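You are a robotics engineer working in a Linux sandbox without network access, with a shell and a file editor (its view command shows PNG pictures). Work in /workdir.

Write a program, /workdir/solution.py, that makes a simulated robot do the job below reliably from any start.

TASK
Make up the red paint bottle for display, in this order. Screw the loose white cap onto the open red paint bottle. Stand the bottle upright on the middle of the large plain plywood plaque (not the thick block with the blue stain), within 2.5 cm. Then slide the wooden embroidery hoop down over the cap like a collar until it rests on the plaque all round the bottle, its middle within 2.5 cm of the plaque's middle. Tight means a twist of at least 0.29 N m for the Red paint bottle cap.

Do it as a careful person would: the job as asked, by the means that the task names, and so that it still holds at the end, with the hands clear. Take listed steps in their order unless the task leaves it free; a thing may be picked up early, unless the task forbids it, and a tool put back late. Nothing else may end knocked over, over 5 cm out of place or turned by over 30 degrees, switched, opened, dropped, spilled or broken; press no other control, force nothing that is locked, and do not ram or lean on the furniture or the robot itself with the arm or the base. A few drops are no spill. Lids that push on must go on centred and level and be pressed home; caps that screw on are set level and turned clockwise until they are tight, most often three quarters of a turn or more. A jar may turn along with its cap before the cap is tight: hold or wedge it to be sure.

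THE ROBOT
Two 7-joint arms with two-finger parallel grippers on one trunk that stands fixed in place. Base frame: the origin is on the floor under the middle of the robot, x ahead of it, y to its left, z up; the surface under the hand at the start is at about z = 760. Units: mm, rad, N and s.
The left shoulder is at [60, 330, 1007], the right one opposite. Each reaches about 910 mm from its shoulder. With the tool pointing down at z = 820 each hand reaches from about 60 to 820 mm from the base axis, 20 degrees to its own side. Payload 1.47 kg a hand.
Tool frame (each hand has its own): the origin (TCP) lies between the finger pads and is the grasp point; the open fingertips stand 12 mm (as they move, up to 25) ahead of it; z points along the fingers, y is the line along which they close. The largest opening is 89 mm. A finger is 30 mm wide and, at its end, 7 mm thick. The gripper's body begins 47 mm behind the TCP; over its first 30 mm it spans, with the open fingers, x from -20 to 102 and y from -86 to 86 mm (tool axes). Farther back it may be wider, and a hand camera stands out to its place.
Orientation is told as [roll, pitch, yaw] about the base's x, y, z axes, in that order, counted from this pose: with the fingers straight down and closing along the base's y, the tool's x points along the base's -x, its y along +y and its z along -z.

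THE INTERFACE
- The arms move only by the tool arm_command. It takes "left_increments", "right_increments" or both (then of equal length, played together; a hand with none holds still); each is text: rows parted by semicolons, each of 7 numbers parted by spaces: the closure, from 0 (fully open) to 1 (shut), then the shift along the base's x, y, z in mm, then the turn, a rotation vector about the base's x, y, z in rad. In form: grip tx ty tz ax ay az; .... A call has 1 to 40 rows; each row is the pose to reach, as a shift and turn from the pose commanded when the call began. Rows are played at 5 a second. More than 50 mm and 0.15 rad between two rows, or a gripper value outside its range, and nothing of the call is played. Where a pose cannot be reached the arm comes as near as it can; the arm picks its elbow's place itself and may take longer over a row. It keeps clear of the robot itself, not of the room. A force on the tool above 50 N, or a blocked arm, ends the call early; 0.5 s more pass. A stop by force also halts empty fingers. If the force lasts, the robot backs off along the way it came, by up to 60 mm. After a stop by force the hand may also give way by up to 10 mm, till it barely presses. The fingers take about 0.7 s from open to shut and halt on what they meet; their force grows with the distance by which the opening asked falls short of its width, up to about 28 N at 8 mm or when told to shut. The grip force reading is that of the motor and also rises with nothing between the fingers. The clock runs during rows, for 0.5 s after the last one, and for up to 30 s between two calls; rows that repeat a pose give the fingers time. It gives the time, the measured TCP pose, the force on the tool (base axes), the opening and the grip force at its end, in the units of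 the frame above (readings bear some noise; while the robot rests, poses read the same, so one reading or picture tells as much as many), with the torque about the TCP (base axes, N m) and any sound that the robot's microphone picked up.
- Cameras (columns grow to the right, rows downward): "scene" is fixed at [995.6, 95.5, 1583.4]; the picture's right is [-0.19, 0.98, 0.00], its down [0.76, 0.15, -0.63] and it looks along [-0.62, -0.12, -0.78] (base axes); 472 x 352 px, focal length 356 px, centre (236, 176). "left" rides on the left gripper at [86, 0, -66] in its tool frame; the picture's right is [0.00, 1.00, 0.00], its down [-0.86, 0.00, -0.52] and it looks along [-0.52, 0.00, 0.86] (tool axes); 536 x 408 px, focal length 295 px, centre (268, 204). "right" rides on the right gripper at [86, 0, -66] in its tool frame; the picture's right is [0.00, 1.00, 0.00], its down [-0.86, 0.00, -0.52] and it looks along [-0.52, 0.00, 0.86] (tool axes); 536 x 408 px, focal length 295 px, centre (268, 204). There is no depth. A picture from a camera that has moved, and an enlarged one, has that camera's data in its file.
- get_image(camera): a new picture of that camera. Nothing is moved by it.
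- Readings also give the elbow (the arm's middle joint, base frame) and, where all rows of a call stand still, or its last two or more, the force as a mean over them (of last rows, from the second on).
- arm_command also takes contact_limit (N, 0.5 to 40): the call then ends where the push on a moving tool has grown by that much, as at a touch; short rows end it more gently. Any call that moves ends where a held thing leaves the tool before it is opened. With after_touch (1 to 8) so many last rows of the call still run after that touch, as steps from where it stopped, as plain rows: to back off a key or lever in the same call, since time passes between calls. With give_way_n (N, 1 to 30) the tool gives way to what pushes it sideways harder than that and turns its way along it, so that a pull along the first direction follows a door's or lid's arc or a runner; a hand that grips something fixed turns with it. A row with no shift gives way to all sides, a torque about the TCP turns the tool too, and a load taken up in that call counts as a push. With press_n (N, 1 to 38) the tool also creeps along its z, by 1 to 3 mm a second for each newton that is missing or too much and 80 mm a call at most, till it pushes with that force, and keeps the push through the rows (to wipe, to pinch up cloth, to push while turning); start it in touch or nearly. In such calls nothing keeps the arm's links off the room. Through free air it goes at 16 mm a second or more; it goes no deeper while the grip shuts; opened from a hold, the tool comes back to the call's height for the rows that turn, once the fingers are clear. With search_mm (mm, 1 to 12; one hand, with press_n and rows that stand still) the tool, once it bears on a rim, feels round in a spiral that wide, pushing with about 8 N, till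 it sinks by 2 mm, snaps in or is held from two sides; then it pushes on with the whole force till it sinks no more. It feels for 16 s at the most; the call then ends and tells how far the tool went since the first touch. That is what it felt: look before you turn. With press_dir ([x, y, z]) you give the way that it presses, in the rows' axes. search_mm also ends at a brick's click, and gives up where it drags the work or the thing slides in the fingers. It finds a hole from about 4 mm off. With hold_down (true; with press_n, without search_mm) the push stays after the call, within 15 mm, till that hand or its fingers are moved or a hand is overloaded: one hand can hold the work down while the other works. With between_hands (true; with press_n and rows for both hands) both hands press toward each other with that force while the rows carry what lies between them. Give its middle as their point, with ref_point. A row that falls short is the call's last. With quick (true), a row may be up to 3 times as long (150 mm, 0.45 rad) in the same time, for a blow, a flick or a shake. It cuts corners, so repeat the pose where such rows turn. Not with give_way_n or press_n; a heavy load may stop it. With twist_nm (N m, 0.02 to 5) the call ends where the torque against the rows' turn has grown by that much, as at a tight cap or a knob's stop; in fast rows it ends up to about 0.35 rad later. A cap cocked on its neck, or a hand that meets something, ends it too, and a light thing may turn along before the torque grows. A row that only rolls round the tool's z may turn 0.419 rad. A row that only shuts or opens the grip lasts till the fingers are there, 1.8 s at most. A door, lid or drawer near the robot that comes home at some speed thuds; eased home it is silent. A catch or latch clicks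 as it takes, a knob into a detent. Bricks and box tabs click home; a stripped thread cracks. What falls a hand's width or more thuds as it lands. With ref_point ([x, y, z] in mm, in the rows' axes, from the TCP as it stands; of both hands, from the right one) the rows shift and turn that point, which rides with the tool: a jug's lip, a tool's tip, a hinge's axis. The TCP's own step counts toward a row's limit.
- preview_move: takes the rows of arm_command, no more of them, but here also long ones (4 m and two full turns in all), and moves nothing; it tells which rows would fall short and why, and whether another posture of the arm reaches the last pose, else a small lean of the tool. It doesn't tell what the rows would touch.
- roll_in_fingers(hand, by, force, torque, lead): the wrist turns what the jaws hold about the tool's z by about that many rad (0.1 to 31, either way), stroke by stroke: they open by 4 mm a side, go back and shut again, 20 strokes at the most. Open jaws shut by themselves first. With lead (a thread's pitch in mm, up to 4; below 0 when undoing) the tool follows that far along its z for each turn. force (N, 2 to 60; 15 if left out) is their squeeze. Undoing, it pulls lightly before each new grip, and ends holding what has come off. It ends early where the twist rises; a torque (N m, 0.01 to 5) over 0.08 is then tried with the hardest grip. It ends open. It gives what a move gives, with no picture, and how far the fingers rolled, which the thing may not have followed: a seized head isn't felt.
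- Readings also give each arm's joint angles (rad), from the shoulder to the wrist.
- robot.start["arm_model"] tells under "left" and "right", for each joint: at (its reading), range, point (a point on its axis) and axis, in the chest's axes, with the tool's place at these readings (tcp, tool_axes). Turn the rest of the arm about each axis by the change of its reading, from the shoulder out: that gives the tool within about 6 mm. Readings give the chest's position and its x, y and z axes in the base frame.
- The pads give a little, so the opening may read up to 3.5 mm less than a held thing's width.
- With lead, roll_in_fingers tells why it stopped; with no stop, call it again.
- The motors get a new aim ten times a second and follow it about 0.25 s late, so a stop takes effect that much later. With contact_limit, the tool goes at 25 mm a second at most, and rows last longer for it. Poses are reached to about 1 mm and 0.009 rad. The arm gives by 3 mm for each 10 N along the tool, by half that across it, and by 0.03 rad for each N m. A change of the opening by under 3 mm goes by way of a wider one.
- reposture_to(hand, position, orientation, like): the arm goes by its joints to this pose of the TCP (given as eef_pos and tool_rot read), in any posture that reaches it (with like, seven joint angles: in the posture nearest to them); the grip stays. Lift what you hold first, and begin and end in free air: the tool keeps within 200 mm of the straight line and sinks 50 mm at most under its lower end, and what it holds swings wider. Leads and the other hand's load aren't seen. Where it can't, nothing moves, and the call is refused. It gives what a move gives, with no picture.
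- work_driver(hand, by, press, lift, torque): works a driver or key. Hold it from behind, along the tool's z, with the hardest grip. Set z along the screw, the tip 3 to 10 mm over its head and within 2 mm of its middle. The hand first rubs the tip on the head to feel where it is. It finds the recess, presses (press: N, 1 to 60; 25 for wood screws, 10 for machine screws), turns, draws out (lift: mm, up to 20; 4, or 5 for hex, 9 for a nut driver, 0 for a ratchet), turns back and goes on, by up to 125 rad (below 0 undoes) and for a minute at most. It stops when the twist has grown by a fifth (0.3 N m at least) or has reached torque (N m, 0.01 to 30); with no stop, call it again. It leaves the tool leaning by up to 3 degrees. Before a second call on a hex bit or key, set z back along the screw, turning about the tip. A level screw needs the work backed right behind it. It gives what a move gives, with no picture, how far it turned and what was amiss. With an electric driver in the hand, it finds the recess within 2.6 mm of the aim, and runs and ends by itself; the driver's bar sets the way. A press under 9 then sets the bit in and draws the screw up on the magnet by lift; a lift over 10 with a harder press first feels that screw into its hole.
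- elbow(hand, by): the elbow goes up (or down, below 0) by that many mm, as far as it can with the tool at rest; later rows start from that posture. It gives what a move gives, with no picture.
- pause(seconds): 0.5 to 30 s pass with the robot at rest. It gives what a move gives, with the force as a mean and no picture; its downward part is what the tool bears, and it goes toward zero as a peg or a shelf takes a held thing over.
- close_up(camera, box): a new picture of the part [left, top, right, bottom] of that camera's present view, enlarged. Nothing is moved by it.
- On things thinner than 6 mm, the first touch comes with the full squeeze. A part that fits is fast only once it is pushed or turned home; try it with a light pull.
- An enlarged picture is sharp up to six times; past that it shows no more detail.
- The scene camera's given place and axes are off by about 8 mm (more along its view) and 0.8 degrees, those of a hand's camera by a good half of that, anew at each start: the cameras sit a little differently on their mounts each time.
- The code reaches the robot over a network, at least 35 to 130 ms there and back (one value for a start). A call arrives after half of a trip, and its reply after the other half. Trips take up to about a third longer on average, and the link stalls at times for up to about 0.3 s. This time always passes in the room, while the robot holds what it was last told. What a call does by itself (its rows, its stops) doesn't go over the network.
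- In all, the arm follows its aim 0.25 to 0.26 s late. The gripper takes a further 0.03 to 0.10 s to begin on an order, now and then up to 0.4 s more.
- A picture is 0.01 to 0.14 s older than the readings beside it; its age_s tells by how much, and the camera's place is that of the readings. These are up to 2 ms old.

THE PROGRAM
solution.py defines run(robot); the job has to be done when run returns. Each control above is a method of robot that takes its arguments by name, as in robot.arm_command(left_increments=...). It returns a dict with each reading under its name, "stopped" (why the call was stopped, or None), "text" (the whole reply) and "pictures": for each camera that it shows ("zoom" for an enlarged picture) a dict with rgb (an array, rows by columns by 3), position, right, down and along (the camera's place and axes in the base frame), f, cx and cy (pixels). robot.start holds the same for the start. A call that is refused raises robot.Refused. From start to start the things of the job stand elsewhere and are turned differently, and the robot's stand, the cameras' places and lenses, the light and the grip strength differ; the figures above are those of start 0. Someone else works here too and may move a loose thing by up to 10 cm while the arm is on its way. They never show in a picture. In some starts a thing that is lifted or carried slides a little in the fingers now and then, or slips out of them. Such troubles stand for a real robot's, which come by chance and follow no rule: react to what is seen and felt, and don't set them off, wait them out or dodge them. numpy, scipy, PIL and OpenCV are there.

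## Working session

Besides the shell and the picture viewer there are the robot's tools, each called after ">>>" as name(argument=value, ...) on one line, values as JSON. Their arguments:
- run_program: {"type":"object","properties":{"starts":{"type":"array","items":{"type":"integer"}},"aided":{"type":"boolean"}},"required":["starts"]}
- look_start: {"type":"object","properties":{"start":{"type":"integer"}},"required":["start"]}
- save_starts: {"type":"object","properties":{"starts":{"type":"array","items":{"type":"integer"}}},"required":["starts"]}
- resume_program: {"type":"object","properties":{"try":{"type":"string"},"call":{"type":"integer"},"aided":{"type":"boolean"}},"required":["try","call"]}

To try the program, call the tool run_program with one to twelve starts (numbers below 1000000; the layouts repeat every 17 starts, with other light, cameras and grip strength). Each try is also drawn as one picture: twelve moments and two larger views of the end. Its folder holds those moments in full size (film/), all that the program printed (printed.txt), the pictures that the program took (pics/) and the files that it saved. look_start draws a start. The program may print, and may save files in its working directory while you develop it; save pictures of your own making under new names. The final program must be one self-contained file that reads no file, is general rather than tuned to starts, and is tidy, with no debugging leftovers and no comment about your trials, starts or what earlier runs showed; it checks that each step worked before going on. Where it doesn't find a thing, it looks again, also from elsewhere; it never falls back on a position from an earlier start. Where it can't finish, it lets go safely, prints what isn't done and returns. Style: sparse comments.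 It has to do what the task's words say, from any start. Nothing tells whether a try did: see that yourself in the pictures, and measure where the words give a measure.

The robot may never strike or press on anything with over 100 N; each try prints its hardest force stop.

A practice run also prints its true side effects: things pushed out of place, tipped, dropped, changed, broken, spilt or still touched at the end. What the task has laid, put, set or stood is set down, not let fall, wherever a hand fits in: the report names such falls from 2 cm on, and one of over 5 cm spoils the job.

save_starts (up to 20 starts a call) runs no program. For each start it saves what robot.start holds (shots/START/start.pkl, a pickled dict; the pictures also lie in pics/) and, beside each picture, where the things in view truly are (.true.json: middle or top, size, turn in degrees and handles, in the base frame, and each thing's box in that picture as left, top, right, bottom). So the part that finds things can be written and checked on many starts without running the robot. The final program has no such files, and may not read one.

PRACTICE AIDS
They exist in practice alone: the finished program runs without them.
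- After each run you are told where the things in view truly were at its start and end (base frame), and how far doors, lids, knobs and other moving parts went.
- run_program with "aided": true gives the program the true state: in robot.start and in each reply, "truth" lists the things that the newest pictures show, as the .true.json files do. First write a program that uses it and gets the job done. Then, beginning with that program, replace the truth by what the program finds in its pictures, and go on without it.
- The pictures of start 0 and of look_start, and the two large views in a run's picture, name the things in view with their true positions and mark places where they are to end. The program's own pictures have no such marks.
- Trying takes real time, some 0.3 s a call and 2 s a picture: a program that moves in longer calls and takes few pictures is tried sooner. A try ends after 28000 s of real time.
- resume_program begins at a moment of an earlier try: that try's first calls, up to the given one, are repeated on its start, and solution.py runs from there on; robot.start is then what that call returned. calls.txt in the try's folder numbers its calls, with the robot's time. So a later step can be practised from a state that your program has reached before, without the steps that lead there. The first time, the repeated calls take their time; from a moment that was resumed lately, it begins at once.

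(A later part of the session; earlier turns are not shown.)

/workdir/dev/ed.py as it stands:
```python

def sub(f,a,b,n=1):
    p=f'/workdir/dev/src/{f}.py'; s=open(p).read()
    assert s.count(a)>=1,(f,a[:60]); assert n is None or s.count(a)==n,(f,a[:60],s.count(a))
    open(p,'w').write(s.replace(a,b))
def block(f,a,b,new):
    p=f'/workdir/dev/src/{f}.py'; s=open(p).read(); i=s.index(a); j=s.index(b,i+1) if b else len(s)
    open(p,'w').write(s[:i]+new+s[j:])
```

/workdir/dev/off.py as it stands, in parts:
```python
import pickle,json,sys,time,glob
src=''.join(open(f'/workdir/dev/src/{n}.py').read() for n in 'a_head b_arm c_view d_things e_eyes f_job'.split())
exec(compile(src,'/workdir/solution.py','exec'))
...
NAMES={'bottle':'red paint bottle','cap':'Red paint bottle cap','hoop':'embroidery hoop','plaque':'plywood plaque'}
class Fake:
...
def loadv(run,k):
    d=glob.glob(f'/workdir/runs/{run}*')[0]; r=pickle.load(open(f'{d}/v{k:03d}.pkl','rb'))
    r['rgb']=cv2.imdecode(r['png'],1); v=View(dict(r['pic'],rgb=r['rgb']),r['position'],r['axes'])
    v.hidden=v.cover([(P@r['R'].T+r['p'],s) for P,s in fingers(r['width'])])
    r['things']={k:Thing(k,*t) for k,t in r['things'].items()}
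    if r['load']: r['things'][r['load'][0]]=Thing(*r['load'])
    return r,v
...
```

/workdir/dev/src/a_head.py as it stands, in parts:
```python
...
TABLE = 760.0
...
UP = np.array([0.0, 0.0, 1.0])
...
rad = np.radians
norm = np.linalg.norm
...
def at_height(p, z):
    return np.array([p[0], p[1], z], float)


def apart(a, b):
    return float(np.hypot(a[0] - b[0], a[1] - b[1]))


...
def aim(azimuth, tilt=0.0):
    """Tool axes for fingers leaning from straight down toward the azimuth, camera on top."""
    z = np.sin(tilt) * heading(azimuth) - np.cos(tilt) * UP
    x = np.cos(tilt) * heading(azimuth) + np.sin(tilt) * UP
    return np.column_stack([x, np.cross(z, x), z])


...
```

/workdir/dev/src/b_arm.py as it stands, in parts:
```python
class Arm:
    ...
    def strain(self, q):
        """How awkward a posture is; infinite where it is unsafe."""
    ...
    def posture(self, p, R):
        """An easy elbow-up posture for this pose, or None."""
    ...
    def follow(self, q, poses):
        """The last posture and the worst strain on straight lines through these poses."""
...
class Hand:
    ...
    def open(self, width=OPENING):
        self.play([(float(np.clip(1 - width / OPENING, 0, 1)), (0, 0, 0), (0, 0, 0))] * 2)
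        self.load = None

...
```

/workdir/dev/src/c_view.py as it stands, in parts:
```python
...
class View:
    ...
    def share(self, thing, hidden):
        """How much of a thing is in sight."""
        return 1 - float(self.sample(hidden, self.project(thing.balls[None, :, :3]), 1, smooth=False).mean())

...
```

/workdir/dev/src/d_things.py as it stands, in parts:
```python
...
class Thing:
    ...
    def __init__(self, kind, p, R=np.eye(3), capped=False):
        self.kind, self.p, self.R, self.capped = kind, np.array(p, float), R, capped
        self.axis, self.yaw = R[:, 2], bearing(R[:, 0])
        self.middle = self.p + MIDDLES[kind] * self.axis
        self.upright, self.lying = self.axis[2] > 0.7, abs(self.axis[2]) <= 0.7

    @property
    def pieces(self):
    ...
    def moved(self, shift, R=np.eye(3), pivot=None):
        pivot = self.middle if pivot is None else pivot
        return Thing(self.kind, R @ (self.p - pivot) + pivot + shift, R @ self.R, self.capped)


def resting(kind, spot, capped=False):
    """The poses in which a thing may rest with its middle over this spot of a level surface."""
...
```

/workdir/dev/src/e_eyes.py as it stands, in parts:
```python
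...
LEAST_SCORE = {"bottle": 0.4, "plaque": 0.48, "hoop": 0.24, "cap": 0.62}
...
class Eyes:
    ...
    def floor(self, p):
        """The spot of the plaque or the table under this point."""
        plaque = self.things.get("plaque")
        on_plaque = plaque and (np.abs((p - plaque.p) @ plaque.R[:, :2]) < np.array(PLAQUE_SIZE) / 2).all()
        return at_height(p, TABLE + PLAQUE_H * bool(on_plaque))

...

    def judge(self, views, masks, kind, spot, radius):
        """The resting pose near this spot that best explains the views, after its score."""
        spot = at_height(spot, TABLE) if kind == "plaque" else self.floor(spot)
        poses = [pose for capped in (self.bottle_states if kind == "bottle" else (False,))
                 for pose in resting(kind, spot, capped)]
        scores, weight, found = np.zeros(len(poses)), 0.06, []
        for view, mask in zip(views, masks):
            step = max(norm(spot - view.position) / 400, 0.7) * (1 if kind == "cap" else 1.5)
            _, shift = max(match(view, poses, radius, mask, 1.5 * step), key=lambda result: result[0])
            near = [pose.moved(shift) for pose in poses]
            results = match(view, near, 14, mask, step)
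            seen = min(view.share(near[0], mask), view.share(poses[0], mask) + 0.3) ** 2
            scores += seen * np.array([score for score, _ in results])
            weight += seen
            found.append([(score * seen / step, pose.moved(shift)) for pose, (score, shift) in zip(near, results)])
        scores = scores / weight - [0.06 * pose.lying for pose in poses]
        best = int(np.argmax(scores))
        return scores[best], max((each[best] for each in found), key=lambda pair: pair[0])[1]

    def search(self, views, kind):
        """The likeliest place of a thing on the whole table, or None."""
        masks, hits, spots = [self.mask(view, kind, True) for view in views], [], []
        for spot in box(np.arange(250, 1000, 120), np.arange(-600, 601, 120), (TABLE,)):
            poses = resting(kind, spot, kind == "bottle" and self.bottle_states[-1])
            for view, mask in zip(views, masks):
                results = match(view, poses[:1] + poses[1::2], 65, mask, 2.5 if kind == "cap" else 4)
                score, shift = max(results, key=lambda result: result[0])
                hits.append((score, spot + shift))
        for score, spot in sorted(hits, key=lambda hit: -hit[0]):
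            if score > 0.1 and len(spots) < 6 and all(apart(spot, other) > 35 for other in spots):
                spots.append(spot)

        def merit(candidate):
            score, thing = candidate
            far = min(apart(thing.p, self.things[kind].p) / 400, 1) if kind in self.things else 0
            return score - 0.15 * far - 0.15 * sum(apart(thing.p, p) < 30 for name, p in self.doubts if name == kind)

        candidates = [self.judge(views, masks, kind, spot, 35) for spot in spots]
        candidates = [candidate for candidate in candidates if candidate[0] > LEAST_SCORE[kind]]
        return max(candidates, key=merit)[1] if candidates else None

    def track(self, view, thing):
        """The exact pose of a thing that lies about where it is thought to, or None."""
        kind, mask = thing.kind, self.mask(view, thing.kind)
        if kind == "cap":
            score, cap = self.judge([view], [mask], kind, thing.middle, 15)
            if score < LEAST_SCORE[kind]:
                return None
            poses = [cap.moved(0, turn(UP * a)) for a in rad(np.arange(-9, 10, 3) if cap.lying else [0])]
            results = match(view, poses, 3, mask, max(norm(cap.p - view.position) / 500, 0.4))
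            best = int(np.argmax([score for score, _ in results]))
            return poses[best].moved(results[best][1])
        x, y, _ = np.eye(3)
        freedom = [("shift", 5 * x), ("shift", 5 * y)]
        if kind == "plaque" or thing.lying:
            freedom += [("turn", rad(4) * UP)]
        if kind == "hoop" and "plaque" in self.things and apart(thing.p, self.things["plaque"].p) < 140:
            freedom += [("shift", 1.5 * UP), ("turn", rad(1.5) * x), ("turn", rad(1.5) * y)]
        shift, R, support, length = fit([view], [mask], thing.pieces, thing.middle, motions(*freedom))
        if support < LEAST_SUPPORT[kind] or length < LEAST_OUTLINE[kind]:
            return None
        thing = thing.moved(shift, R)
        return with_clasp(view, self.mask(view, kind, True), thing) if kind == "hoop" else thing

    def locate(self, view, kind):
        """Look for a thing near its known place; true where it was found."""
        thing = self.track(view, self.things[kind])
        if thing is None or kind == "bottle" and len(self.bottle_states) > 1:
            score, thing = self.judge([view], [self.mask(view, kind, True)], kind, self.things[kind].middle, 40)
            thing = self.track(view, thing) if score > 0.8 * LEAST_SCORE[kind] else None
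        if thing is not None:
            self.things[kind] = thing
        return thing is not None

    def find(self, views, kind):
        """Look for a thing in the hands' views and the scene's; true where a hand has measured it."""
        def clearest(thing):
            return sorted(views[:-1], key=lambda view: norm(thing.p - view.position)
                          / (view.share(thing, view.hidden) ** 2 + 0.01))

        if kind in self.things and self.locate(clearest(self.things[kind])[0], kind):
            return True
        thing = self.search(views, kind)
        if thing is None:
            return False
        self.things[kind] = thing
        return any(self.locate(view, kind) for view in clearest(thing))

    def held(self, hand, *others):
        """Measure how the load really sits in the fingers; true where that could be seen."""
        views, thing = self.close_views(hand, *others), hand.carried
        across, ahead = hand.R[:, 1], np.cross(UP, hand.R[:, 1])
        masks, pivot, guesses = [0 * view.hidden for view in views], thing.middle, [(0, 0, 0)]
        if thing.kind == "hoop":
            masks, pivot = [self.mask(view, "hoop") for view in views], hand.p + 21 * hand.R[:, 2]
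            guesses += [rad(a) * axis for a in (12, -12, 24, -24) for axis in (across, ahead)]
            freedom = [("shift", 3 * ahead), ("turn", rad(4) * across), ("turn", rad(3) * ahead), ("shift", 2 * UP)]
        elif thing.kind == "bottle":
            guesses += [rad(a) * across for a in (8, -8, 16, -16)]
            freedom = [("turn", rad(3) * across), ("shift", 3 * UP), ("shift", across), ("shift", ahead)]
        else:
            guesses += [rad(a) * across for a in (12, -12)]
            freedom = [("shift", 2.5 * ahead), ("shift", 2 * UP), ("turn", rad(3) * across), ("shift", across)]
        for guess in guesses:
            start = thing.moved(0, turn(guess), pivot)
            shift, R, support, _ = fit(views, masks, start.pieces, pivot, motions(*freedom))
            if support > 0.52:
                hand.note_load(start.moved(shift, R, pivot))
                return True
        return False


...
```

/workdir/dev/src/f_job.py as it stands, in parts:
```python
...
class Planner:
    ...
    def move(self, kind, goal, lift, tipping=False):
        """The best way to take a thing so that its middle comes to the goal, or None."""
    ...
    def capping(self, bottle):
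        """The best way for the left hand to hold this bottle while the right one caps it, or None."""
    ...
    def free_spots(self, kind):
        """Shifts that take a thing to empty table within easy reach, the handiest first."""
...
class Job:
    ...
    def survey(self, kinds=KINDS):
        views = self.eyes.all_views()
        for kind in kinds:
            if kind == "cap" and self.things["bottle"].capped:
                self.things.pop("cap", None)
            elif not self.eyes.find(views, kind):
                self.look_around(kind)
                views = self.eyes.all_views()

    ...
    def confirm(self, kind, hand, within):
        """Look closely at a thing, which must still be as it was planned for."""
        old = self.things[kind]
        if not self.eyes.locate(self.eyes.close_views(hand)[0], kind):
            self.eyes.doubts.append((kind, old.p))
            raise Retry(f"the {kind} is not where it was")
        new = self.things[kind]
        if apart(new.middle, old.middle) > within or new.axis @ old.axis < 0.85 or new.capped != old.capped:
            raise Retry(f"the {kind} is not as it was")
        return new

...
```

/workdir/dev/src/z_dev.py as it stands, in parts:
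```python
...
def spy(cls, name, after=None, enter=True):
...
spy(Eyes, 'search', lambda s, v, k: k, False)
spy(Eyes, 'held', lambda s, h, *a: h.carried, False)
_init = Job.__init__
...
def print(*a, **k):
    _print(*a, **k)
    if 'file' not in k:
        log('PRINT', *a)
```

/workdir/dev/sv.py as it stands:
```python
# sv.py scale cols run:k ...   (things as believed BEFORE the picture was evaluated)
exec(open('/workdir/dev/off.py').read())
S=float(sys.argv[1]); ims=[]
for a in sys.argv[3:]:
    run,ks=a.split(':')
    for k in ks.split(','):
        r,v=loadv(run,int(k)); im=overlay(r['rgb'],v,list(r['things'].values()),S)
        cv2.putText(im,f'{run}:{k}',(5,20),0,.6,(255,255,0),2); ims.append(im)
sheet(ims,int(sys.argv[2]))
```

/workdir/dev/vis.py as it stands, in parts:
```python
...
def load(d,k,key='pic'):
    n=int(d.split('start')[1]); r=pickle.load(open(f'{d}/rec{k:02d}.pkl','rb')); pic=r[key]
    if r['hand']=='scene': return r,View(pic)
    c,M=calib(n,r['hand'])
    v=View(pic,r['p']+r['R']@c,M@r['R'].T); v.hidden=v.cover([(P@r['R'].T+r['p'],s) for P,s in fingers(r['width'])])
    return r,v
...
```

```bash
cd /workdir && for s in 9 16; do grep -B5 "PRINT Trouble" runs/011_start$s/log.txt | cut -c1-170; done; grep -h "shut = .*(\(9\|10\)\." runs/01[01]*/log.txt | cut -c1-90; grep -n "hoop" dev/old/d_job.py | head -40; sed -n 1,400p runs/011_start11/log.txt | grep -v "  fit" | sed -n '10,62p' | cut -c1-170
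```

```text
 189.1 #118        fit (v20r) [ 0.1 -0.7  0. ] [0. 0. 0.] sup 0.89 len 645
 189.1 #118     locate = True (v20r,<hoop [555.2 250.3 764.9] tilt0 yaw72 ERR[ 0.2  1.1 -0.1] T0 dyaw2>)
 194.6 #122      ! arm_command right stopped in row 10 (right hand): the force on the tool changed by as much as [596.6 206.3 788.2] [-0.3  0.2  0.1] []
 196.8 #124    shut = True (10.00,[596.5 206.1 789.2])
 196.8 #124   draw_near right [ 823.  -117.3  797.6] M 30
 198.0 #125  PRINT Trouble: the hoop slipped out of the fingers.
 225.7 #140     locate = True (v23l,<hoop [490.2 306.4 764.9] tilt0 yaw32 ERR[-0.2 -1.  -0.1] T0 dyaw0>)
 230.7 #143      ! arm_command left stopped in row 9 (left hand): the force on the tool changed by as much as w [550.7 300.3 788.2] [-0.6 -0.3  0. ] []
 232.9 #145    shut = True (10.20,[550.5 300.  789.2])
 232.9 #145   draw_near left [857.2 112.2 797.6] M 30
 236.9 #147      ! arm_command left stopped in row 11 (left hand): the held thing left the tool; the commanded  [648.6 236.8 819. ] [ 0.2 -1.1  0.3] []
 236.9 #147  PRINT Trouble: the hoop slipped out of the fingers.
 204.2 #124    shut = True (10.20,[650.1 209.8 789.1])
 258.1 #164    shut = True (10.20,[556.1 281.1 789.2])
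 218.8 #138    shut = True (10.20,[691.1  72.3 789. ])
 254.3 #164    shut = True (10.20,[653.5  74.4 789.3])
 249.8 #170    shut = True (10.10,[410.1 133.3 789. ])
 323.2 #220    shut = True (10.10,[414.7 108.  789.1])
 197.9 #124    shut = True (10.10,[596.5 209.6 789.4])
 211.3 #121    shut = True (10.30,[493.7 281.1 789.1])
 232.9 #145    shut = True (10.20,[550.5 300.  789.2])
 262.6 #169    shut = True (10.30,[464.5 277.  789.3])
 261.6 #177    shut = True (10.50,[400.7 124.9 789.1])
 196.8 #124    shut = True (10.00,[596.5 206.1 789.2])
 226.6 #148    shut = True (10.10,[579.4 192.4 789.1])
291:        hoop = self.things["hoop"]
296:            return [(HOOP_R * heading(a) - corner, 100.0 * (abs(wrap(a - hoop.yaw)) < rad(35))) for a in sides]
299:        plan = self.plan_carry(hoop.p, top, grips, 115, self.obstacles("hoop"))
301:            raise GiveUp("no hand can take the hoop to the plaque")
303:        print("hoop plan", hand.name, side, np.degrees([begin, end]), q)
307:        hand.travel(hoop.p + offset + 150 * UP - 30 * heading(begin), R, q)
308:        hand.go(self.confirm("hoop", hand, 30).p + offset + 30 * UP, R)
309:        hoop = self.confirm("hoop", hand, 10)
310:        hand.go(hoop.p + offset + 14 * UP, R)
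311:        if not hand.touch(-20 * UP, 3) or abs(hand.p[2] - hoop.p[2] - offset[2]) > 3.5:
312:            raise Retry("the fingers did not get down beside the hoop")
315:            raise Retry("the hand did not get hold of the hoop")
316:        hand.holding = "hoop"
317:        self.eyes.held("hoop", hand, hoop)
319:        self.eyes.held("hoop", hand, hoop)
328:        self.eyes.held("hoop", hand, hoop)
332:        hoop = self.eyes.held("hoop", hand, hoop)
333:        self.carry(hand, hand.p + top + 14 * UP - hoop.p, speed=50)
334:        hoop = self.eyes.held("hoop", hand, hoop)
336:        self.carry(hand, hand.p + top + 7 * UP - hoop.p)
338:            raise Retry("the hoop did not meet the plaque")
340:        self.things["hoop"].p = top
343:        for kind in ("hoop", "bottle", "plaque"):
   1.1 #  4  cap_bottle
   1.1 #  4   capping = Capping(8.14 az-15 pick-75) 
  16.9 #  5   hold_bottle -0.26 [ 0.6  0.5  0.3  2.5 -2.4  1.3  2.9]
  24.6 #  7    confirm bottle left 30
  25.7 #  9     locate = True (v3l,<bottle [465.9 -24.2 802. ] tilt0 yaw0 ERR[ 1.9 -1.2 -1. ] T0>)
  27.4 # 10    confirm bottle left 10
  28.5 # 12     locate = True (v4l,<bottle [465.9 -23.9 802. ] tilt0 yaw0 ERR[ 1.9 -0.9 -1. ] T0>)
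  32.3 # 14    confirm bottle left 8
  33.5 # 16     locate = True (v5l,<bottle [465.  -23.3 802. ] tilt0 yaw0 ERR[ 1.  -0.3 -1. ] T0>)
  38.2 # 20    shut = True (37.80,[455.9 -20.6 805.7])
  38.2 # 20   fetch_cap Capping(8.14 az-15 pick-75)
  45.7 # 23    confirm cap right 20
  46.8 # 25     locate = True (v6r,<cap [ 419.2 -101.5  767. ] tilt0 yaw0 ERR[-0.8 -1.5  0. ] T0>)
  46.8 # 25    take_cap <cap [ 419.2 -101.5  767. ] tilt0 yaw0 ERR[-0.8 -1.5  0. ] T0> M
  54.0 # 31     shut = True (28.90,[ 419.8 -101.9  786.9])
  54.0 # 31    haul right [465.  -23.  786.9] M 16
  54.0 # 31     draw_near right [465.  -23.  786.9] M 16
  57.2 # 33       ! arm_command right stopped in row 7 (right hand): the held thing left the tool; the commanded  [ 420.  -101.1  896.8] [ 0.1  0.5 -0.1] []
  57.2 # 33  PRINT Trouble: the cap slipped out of the fingers.
  57.2 # 33  let_go
  79.1 # 43  survey
  80.2 # 47   locate = False (v8r,<bottle [465. -23. 802.] tilt0 yaw0 ERR[ 1. -0. -1.] T0>)
  80.2 # 47   search = <bottle [465.7 -25.1 802. ] tilt0 yaw0 ERR[ 1.7 -2.1 -1. ] T0> bottle
  80.2 # 47   locate = True (v8r,<bottle+ [471.1  12.8 779. ] tilt90 yaw-92 ERR[  7.1  35.8 -24. ] T0>)
  80.2 # 47   locate = True (v7l,<plaque [723.7   9.1 764.5] tilt0 yaw1 ERR[ 2.7 -4.9  0.5] T0>)
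  80.2 # 47   locate = True (v8r,<hoop [417.8 144.7 764.9] tilt0 yaw180 ERR[ 5.8  1.7 -0.1] T0 dyaw0>)
  80.2 # 47  tip_up bottle
  80.2 # 47   move = Move(0.93 left tilt-35 [-4.1  0.  14.6] -92->-92) bottle
  80.2 # 47   pick bottle Move(0.93 left tilt-35 [-4.1  0.  14.6] -92->-92)
  92.9 # 50    confirm bottle left 30
  94.0 # 52     locate = True (v9l,<bottle [464.1 -21.3 802. ] tilt0 yaw0 ERR[ 0.1  1.7 -1. ] T0>)
  94.0 # 52  PRINT Trouble: the bottle is not as it was.
  94.0 # 52  let_go
 103.5 # 58  survey
 104.7 # 62   locate = False (v11r,<bottle [464.1 -21.3 802. ] tilt0 yaw0 ERR[ 0.1  1.7 -1. ] T0>)
 104.7 # 62   search = <bottle [465.7 -27.5 802. ] tilt0 yaw0 ERR[ 1.7 -4.5 -1. ] T0> bottle
 104.7 # 62   locate = True (v11r,<bottle+ [471.1  12.9 779. ] tilt90 yaw-92 ERR[  7.1  35.9 -24. ] T0>)
 104.7 # 62   locate = True (v11r,<plaque [727.9  16.6 764.5] tilt0 yaw1 ERR[6.9 2.6 0.5] T0>)
 104.7 # 62   locate = True (v11r,<hoop [418.  145.  764.9] tilt0 yaw-178 ERR[ 6.   2.  -0.1] T0 dyaw2>)
 104.7 # 62  tip_up bottle
 104.7 # 62   move = Move(1.44 left tilt-35 [-4.1  0.  14.6] -92->-92) bottle
 104.7 # 62   pick bottle Move(1.44 left tilt-35 [-4.1  0.  14.6] -92->-92)
 116.9 # 65    confirm bottle left 30
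 118.0 # 67     locate = True (v12l,<bottle [464.  -21.1 802. ] tilt0 yaw0 ERR[-0.   1.9 -1. ] T0>)
 118.0 # 67  PRINT Trouble: the bottle is not as it was.
 118.0 # 67  let_go
 128.0 # 73  survey
 129.2 # 77   locate = False (v14r,<bottle [464.  -21.1 802. ] tilt0 yaw0 ERR[-0.   1.9 -1. ] T0>)
 129.2 # 77   search = <bottle [465.7 -25.1 802. ] tilt0 yaw0 ERR[ 1.7 -2.1 -1. ] T0> bottle
 129.2 # 77   locate = False (v14r,<bottle [465.7 -25.1 802. ] tilt0 yaw0 ERR[ 1.7 -2.1 -1. ] T0>)
 129.2 # 77   locate = True (v13l,<bottle [464.8 -27.2 802. ] tilt0 yaw0 ERR[ 0.8 -4.2 -1. ] T0>)
 129.2 # 77   locate = True (v13l,<plaque [723.2   9.7 764.5] tilt0 yaw1 ERR[ 2.2 -4.3  0.5] T0>)
 129.2 # 77   locate = True (v14r,<hoop [417.8 145.  764.9] tilt0 yaw180 ERR[ 5.8  2.  -0.1] T0 dyaw0>)
```

```bash
cd /workdir && sed -n 288,320p dev/old/d_job.py; python dev/sv.py 1.4 2 011_start11:7,8,9,13; python - <<'EOF'
exec(open('/workdir/dev/off.py').read())
for k in (7,8,9,13): r,v=loadv('011_start11',k); print(k,r['truth'].get(NAMES['cap']))
import pickle
for d in sorted(glob.glob('/workdir/runs/00[67]_start*')):
    for f in sorted(glob.glob(d+'/rec*.pkl')):
        r=pickle.load(open(f,'rb'))
        if r['hand']!='scene' and 8<r['width']<13: print(d[-11:],f[-9:],r['p'],r['width']); break
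EOF
```

```text
        self.look("plaque", hand)

    def collar(self):
        hoop = self.things["hoop"]

        def grips(azimuth):
            corner = aim(azimuth, LEAN) @ [-15, 0, tip_reach(10)]
            sides = [azimuth + s * np.pi / 2 for s in (1, -1)]
            return [(HOOP_R * heading(a) - corner, 100.0 * (abs(wrap(a - hoop.yaw)) < rad(35))) for a in sides]

        top = self.things["plaque"].p + PLAQUE_H * UP
        plan = self.plan_carry(hoop.p, top, grips, 115, self.obstacles("hoop"))
        if plan is None:
            raise GiveUp("no hand can take the hoop to the plaque")
        hand, side, begin, end, q = plan
        print("hoop plan", hand.name, side, np.degrees([begin, end]), q)
        self.other(hand).park()
        offset, R = grips(begin)[side][0], aim(begin, LEAN)
        hand.open(32)
        hand.travel(hoop.p + offset + 150 * UP - 30 * heading(begin), R, q)
        hand.go(self.confirm("hoop", hand, 30).p + offset + 30 * UP, R)
        hoop = self.confirm("hoop", hand, 10)
        hand.go(hoop.p + offset + 14 * UP, R)
        if not hand.touch(-20 * UP, 3) or abs(hand.p[2] - hoop.p[2] - offset[2]) > 3.5:
            raise Retry("the fingers did not get down beside the hoop")
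        hand.shift(0.7 * UP)
        if not 5 < hand.shut() < 2 * TUBE_R + 3:
            raise Retry("the hand did not get hold of the hoop")
        hand.holding = "hoop"
        self.eyes.held("hoop", hand, hoop)
        self.carry(hand, hand.p + 17 * UP)
        self.eyes.held("hoop", hand, hoop)
        offset, R = grips(end)[side][0], aim(end, LEAN)
7 {'name': 'Red paint bottle cap', 'centre': [420.0, -100.0, 767.0], 'size': [29.0, 28.0, 14.0], 'yaw': -113.0, 'tilt': 0, 'foot_top_z': [760.0, 774.0]}
8 {'name': 'Red paint bottle cap', 'centre': [420.0, -100.0, 767.0], 'size': [29.0, 28.0, 14.0], 'yaw': -113.0, 'tilt': 0, 'foot_top_z': [760.0, 774.0]}
9 {'name': 'Red paint bottle cap', 'centre': [420.0, -100.0, 767.0], 'size': [29.0, 28.0, 14.0], 'yaw': -113.0, 'tilt': 0, 'foot_top_z': [760.0, 774.0]}
13 {'name': 'Red paint bottle cap', 'centre': [420.0, -100.0, 767.0], 'size': [29.0, 28.0, 14.0], 'yaw': -113.0, 'tilt': 0, 'foot_top_z': [760.0, 774.0]}
/006_start0 rec21.pkl [499.5 114.9 788.9] 10.0
/006_start2 rec21.pkl [642.8  31.9 788.6] 10.1
007_start10 rec21.pkl [429.2 289.5 789.3] 10.4
007_start11 rec21.pkl [451.2 101.3 789.4] 10.2
007_start13 rec21.pkl [568.1 150.8 789. ] 10.1
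007_start17 rec21.pkl [497.8 115.2 788.2] 10.3
/007_start4 rec21.pkl [519.2 285.7 789.4] 10.6
/007_start6 rec21.pkl [501.8  90.4 789.4] 9.8
/007_start8 rec21.pkl [583.5 297.5 789.3] 10.3
/007_start9 rec21.pkl [595.8 207.2 789.3] 9.9
```

View /workdir/dev/m.png

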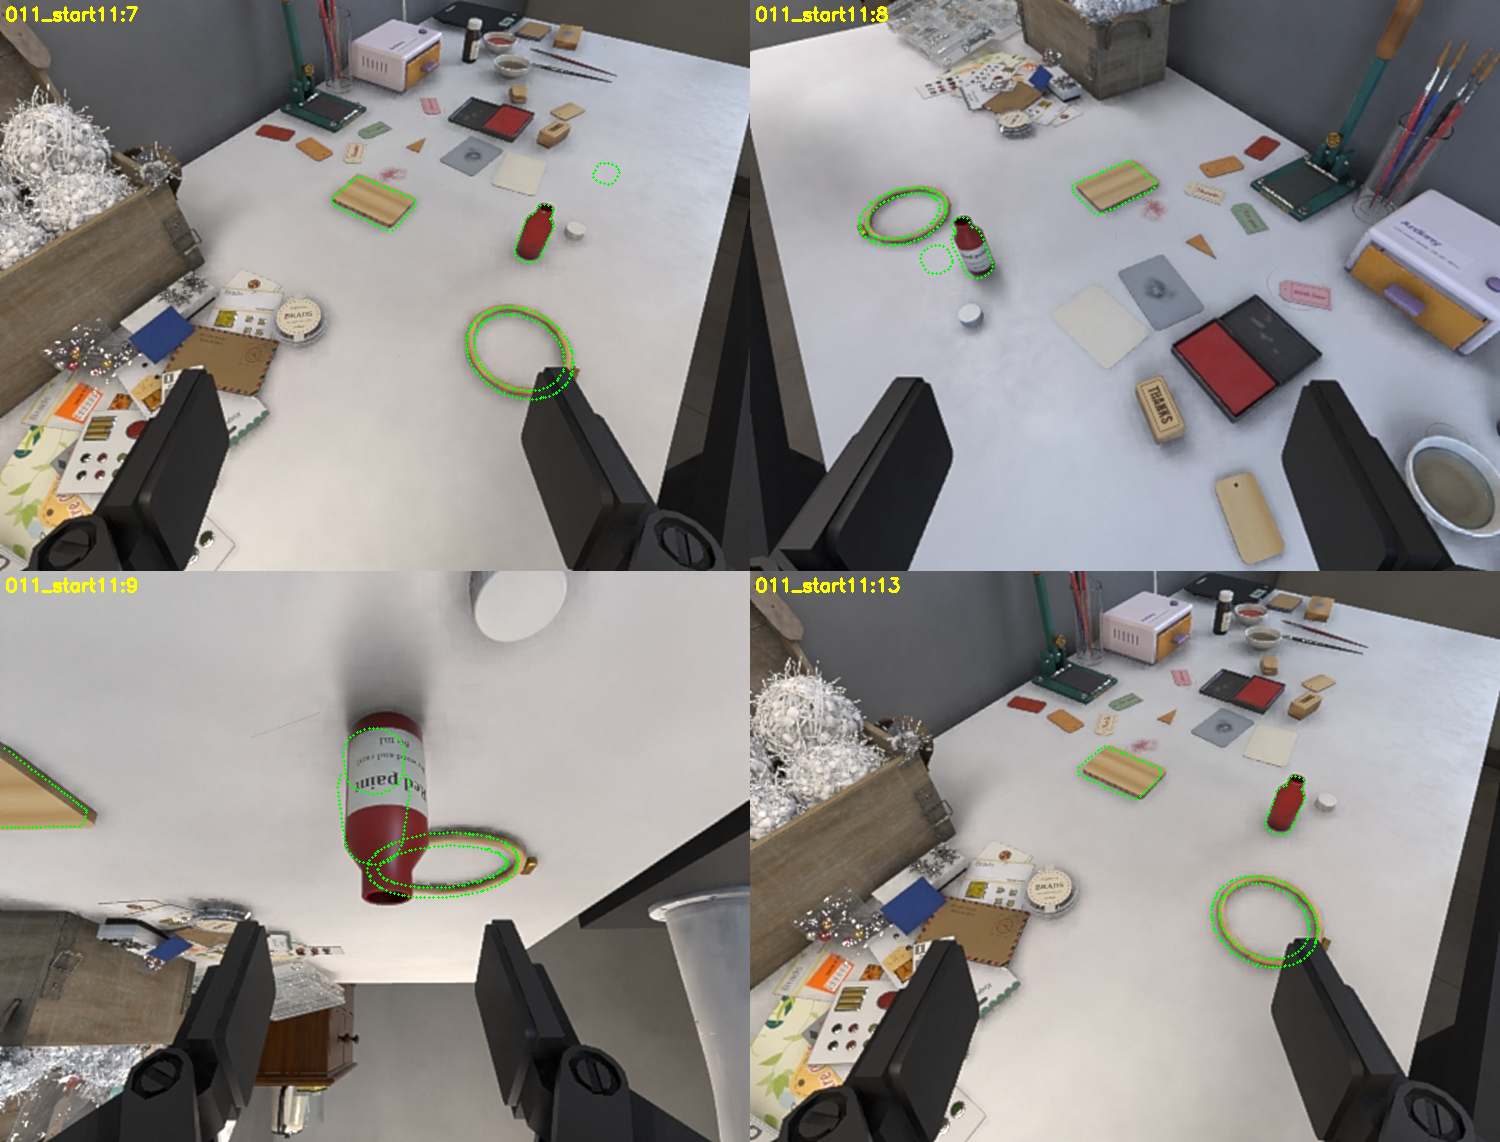

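```bash
cd /workdir && python - <<'EOF'
exec(open('dev/ed.py').read())
sub('d_things','''        self.upright, self.lying = self.axis[2] > 0.7, abs(self.axis[2]) <= 0.7
''','''        self.upright, self.lying = self.axis[2] > 0.7, abs(self.axis[2]) <= 0.7
        self.seen_from = np.inf
''')
block('e_eyes','    def judge(self','        scores, weight, found','''    def poses(self, kind, spot):
        spot = at_height(spot, TABLE) if kind == "plaque" else self.floor(spot)
        return [pose for capped in (self.bottle_states if kind == "bottle" else (False,))
                for pose in resting(kind, spot, capped)]

    def judge(self, views, poses, radius):
        """The one of these poses, shifted by up to the radius, that best explains the views, after its score."""
        kind, spot = poses[0].kind, poses[0].middle
''')
sub('e_eyes','''        for view, mask in zip(views, masks):
            step = max(''','''        for view in views:
            mask = self.mask(view, kind, True)
            step = max(''')
sub('e_eyes','self.judge(views, masks, kind, spot, 35)','self.judge(views, self.poses(kind, spot), 35)')
sub('e_eyes','self.judge([view], [mask], kind, thing.middle, 15)','self.judge([view], self.poses(kind, thing.middle), 15)')
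block('e_eyes','    def locate(self','    def held(self','''    def locate(self, view, kind):
        """Look for a thing near its known place; true where it was found."""
        old = self.things[kind]
        new = self.track(view, old)
        if new is None:
            poses = [pose for pose in self.poses(kind, old.middle)
                     if kind != "bottle" or (pose.lying, pose.capped) == (old.lying, old.capped)]
            score, new = self.judge([view], poses or [old], 40)
            new = self.track(view, new) if score > 0.8 * LEAST_SCORE[kind] else None
        if new is None:
            return False
        new.seen_from = norm(new.p - view.position)
        if new.seen_from < 1.6 * old.seen_from or apart(new.middle, old.middle) > 3 + new.seen_from / 60:
            self.things[kind] = new
        return True

    def find(self, views, kind):
        """Look for a thing in the hands' views and the scene's; true where a hand has measured it."""
        def measure():
            thing = self.things[kind]
            return any(self.locate(view, kind) for view in sorted(
                views[:-1], key=lambda view: norm(thing.p - view.position) / (view.share(thing, view.hidden) ** 2 + 0.01)))

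        old = self.things.get(kind)
        # From one side alone, a standing bottle looks much like one that lies pointing away.
        if old and kind == "bottle" and (len(self.bottle_states) > 1
                                         or not all(self.track(view, old) for view in views[:-1])):
            score, new = self.judge(views, self.poses(kind, old.middle), 40)
            if score > LEAST_SCORE[kind] and (new.axis @ old.axis < 0.9 or new.capped != old.capped):
                self.things[kind] = new
        if old and measure():
            return True
        new = self.search(views, kind)
        if new:
            self.things[kind] = new
        return new is not None and measure()

''')
sub('f_job','''            elif not self.eyes.find(views, kind):
''','''            elif not self.eyes.find(views, kind) or kind == "bottle" and len(self.eyes.bottle_states) > 1:
''')
sub('f_job',' or new.axis @ old.axis < 0.85 or new.capped != old.capped:',' or new.axis @ old.axis < 0.85:')
sub('z_dev',"spy(Eyes, 'held'","spy(Eyes, 'find', lambda s, v, k: s.things.get(k), False)\nspy(Eyes, 'held'")
EOF
cat > dev/t.py <<'EOF'
exec(open('/workdir/dev/off.py').read())
job=Job(Fake(14)); job.survey(); b=job.things['bottle']; print({k:t.p for k,t in job.things.items()})
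for i,sh in enumerate(job.plan.free_spots('bottle')):
    c=job.plan.capping(b.moved(sh)); m=job.plan.move('bottle',b.middle+sh,30)
    print(b.p+sh,c and round(c.cost,1),m and round(m.cost,1))
    if i>12: break
r=job.right.arm
for az in range(-180,180,30):
    p=job.things['cap'].p+27*UP; q=r.posture(p,aim(rad(az))); print(az,q,r.strain(q), r.follow(q,[(p+130*UP,aim(rad(az)))])[1])
c=job.things['cap']
for i,sh in enumerate(job.plan.free_spots('cap')):
    m=job.plan.move('cap',c.middle+sh,30); print(c.p+sh,m and round(m.cost,1))
    if i>5: break
EOF
python dev/t.py; cat runs/011_start14/log.txt | grep -v fit | cut -c1-150 | tail -22
```

```text
{'bottle': array([300.81, -55.08, 760.  ]), 'plaque': array([707.93, -38.25, 760.  ]), 'hoop': array([354.65, 269.38, 760.  ]), 'cap': array([ 363.3 , -247.17,  774.1 ])}
[460. -60. 760.] 3.0 0.9
[420. -60. 760.] 3.3 0.9
[440. -20. 760.] 3.4 0.9
[380. -60. 760.] 4.1 0.9
[400. -20. 760.] 4.1 0.9
[480. -20. 760.] 3.0 0.9
[ 440. -100.  760.] 2.9 0.9
[500. -60. 760.] 2.7 0.9
[ 400. -100.  760.] 3.2 0.9
[360. -20. 760.] None 0.9
[340. -80. 760.] 4.5 0.9
[ 480. -100.  760.] 2.7 0.9
[420.  20. 760.] 4.0 0.9
[460.  20. 760.] 3.4 0.9
-180 [ 0.27 -0.18  0.    2.79  0.    0.53 -2.88] 1.7820660748009756 1.7820746459788923
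-150 [ 0.27 -0.18  0.    2.79  0.    0.53  2.88] 1.8092057877180407 1.8092057877180407
-120 [ 0.27 -0.18  0.    2.79  0.    0.53  2.36] 1.224845131543129 1.224845131543129
-90 [ 0.27 -0.18  0.    2.79  0.    0.53  1.84] 1.2242819250325407 1.2242819250325407
-60 [ 0.27 -0.18  0.    2.79  0.    0.53  1.31] 1.2236384745577458 1.2236384745577458
-30 [ 0.27 -0.18  0.    2.79  0.    0.53  0.79] 1.2230871892851338 1.2230871892851338
0 [ 0.27 -0.18  0.    2.79  0.    0.53  0.27] 1.222775752577271 1.222775752577271
30 [ 0.27 -0.18  0.    2.79  0.    0.53 -0.26] 1.2227875834545527 1.2227875834545527
60 [ 0.27 -0.18  0.    2.79  0.    0.53 -0.78] 1.2231195147138378 1.2231195147138378
90 [ 0.27 -0.18  0.    2.79  0.    0.53 -1.3 ] 1.2236826387056312 1.2236826387056312
120 [ 0.27 -0.18  0.    2.79  0.    0.53 -1.83] 1.2243260970094387 1.2243260970094387
150 [ 0.27 -0.18  0.    2.79  0.    0.53 -2.35] 1.2248774726367322 1.2248774726367322
[ 453.24 -181.81  774.1 ] None
[ 413.24 -201.81  774.1 ] None
[ 453.24 -221.81  774.1 ] None
[ 413.24 -161.81  774.1 ] None
[ 453.24 -141.81  774.1 ] None
[ 413.24 -241.81  774.1 ] None
[ 493.24 -181.81  774.1 ] None
   1.1 #  4   locate = True (v2r,<plaque [707.6 -38.2 764.5] tilt0 yaw40 ERR[0.6 0.8 0.5] T0>)
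   1.1 #  4   search = <hoop [354.  269.7 764.9] tilt0 yaw0 ERR[-1.8 -2.3 -0.1] T0 dyaw159> hoop
   1.1 #  4   locate = True (v1l,<hoop [354.7 269.5 764.9] tilt0 yaw-158 ERR[-1.1 -2.6 -0.1] T0 dyaw1>)
   1.1 #  4   search = <cap [ 363.6 -242.5  767. ] tilt0 yaw0 ERR[-6.4  7.5  0. ] T0> cap
   1.1 #  4   locate = True (v1l,<cap [ 370.1 -244.7  774.1] tilt90 yaw15 ERR[0.1 5.3 7.1] T0>)
   1.1 #  4  tip_up cap
   1.1 #  4   move = None cap
   1.1 #  4   relocate cap
   1.1 #  4    move = None cap
   1.1 #  4    move = None cap
   1.1 #  4    move = None cap
   1.1 #  4    move = None cap
   1.1 #  4    move = None cap
   1.1 #  4    move = None cap
   1.1 #  4    move = None cap
   1.1 #  4    move = None cap
   1.1 #  4    move = None cap
   1.1 #  4    move = None cap
   1.1 #  4    move = None cap
   1.1 #  4    move = None cap
   1.1 #  4  PRINT Stopped because no hand can bring the cap within easy reach. Not done: screwing on the cap, standing the bottle on the plaque, layi
   1.1 #  4  let_go
```

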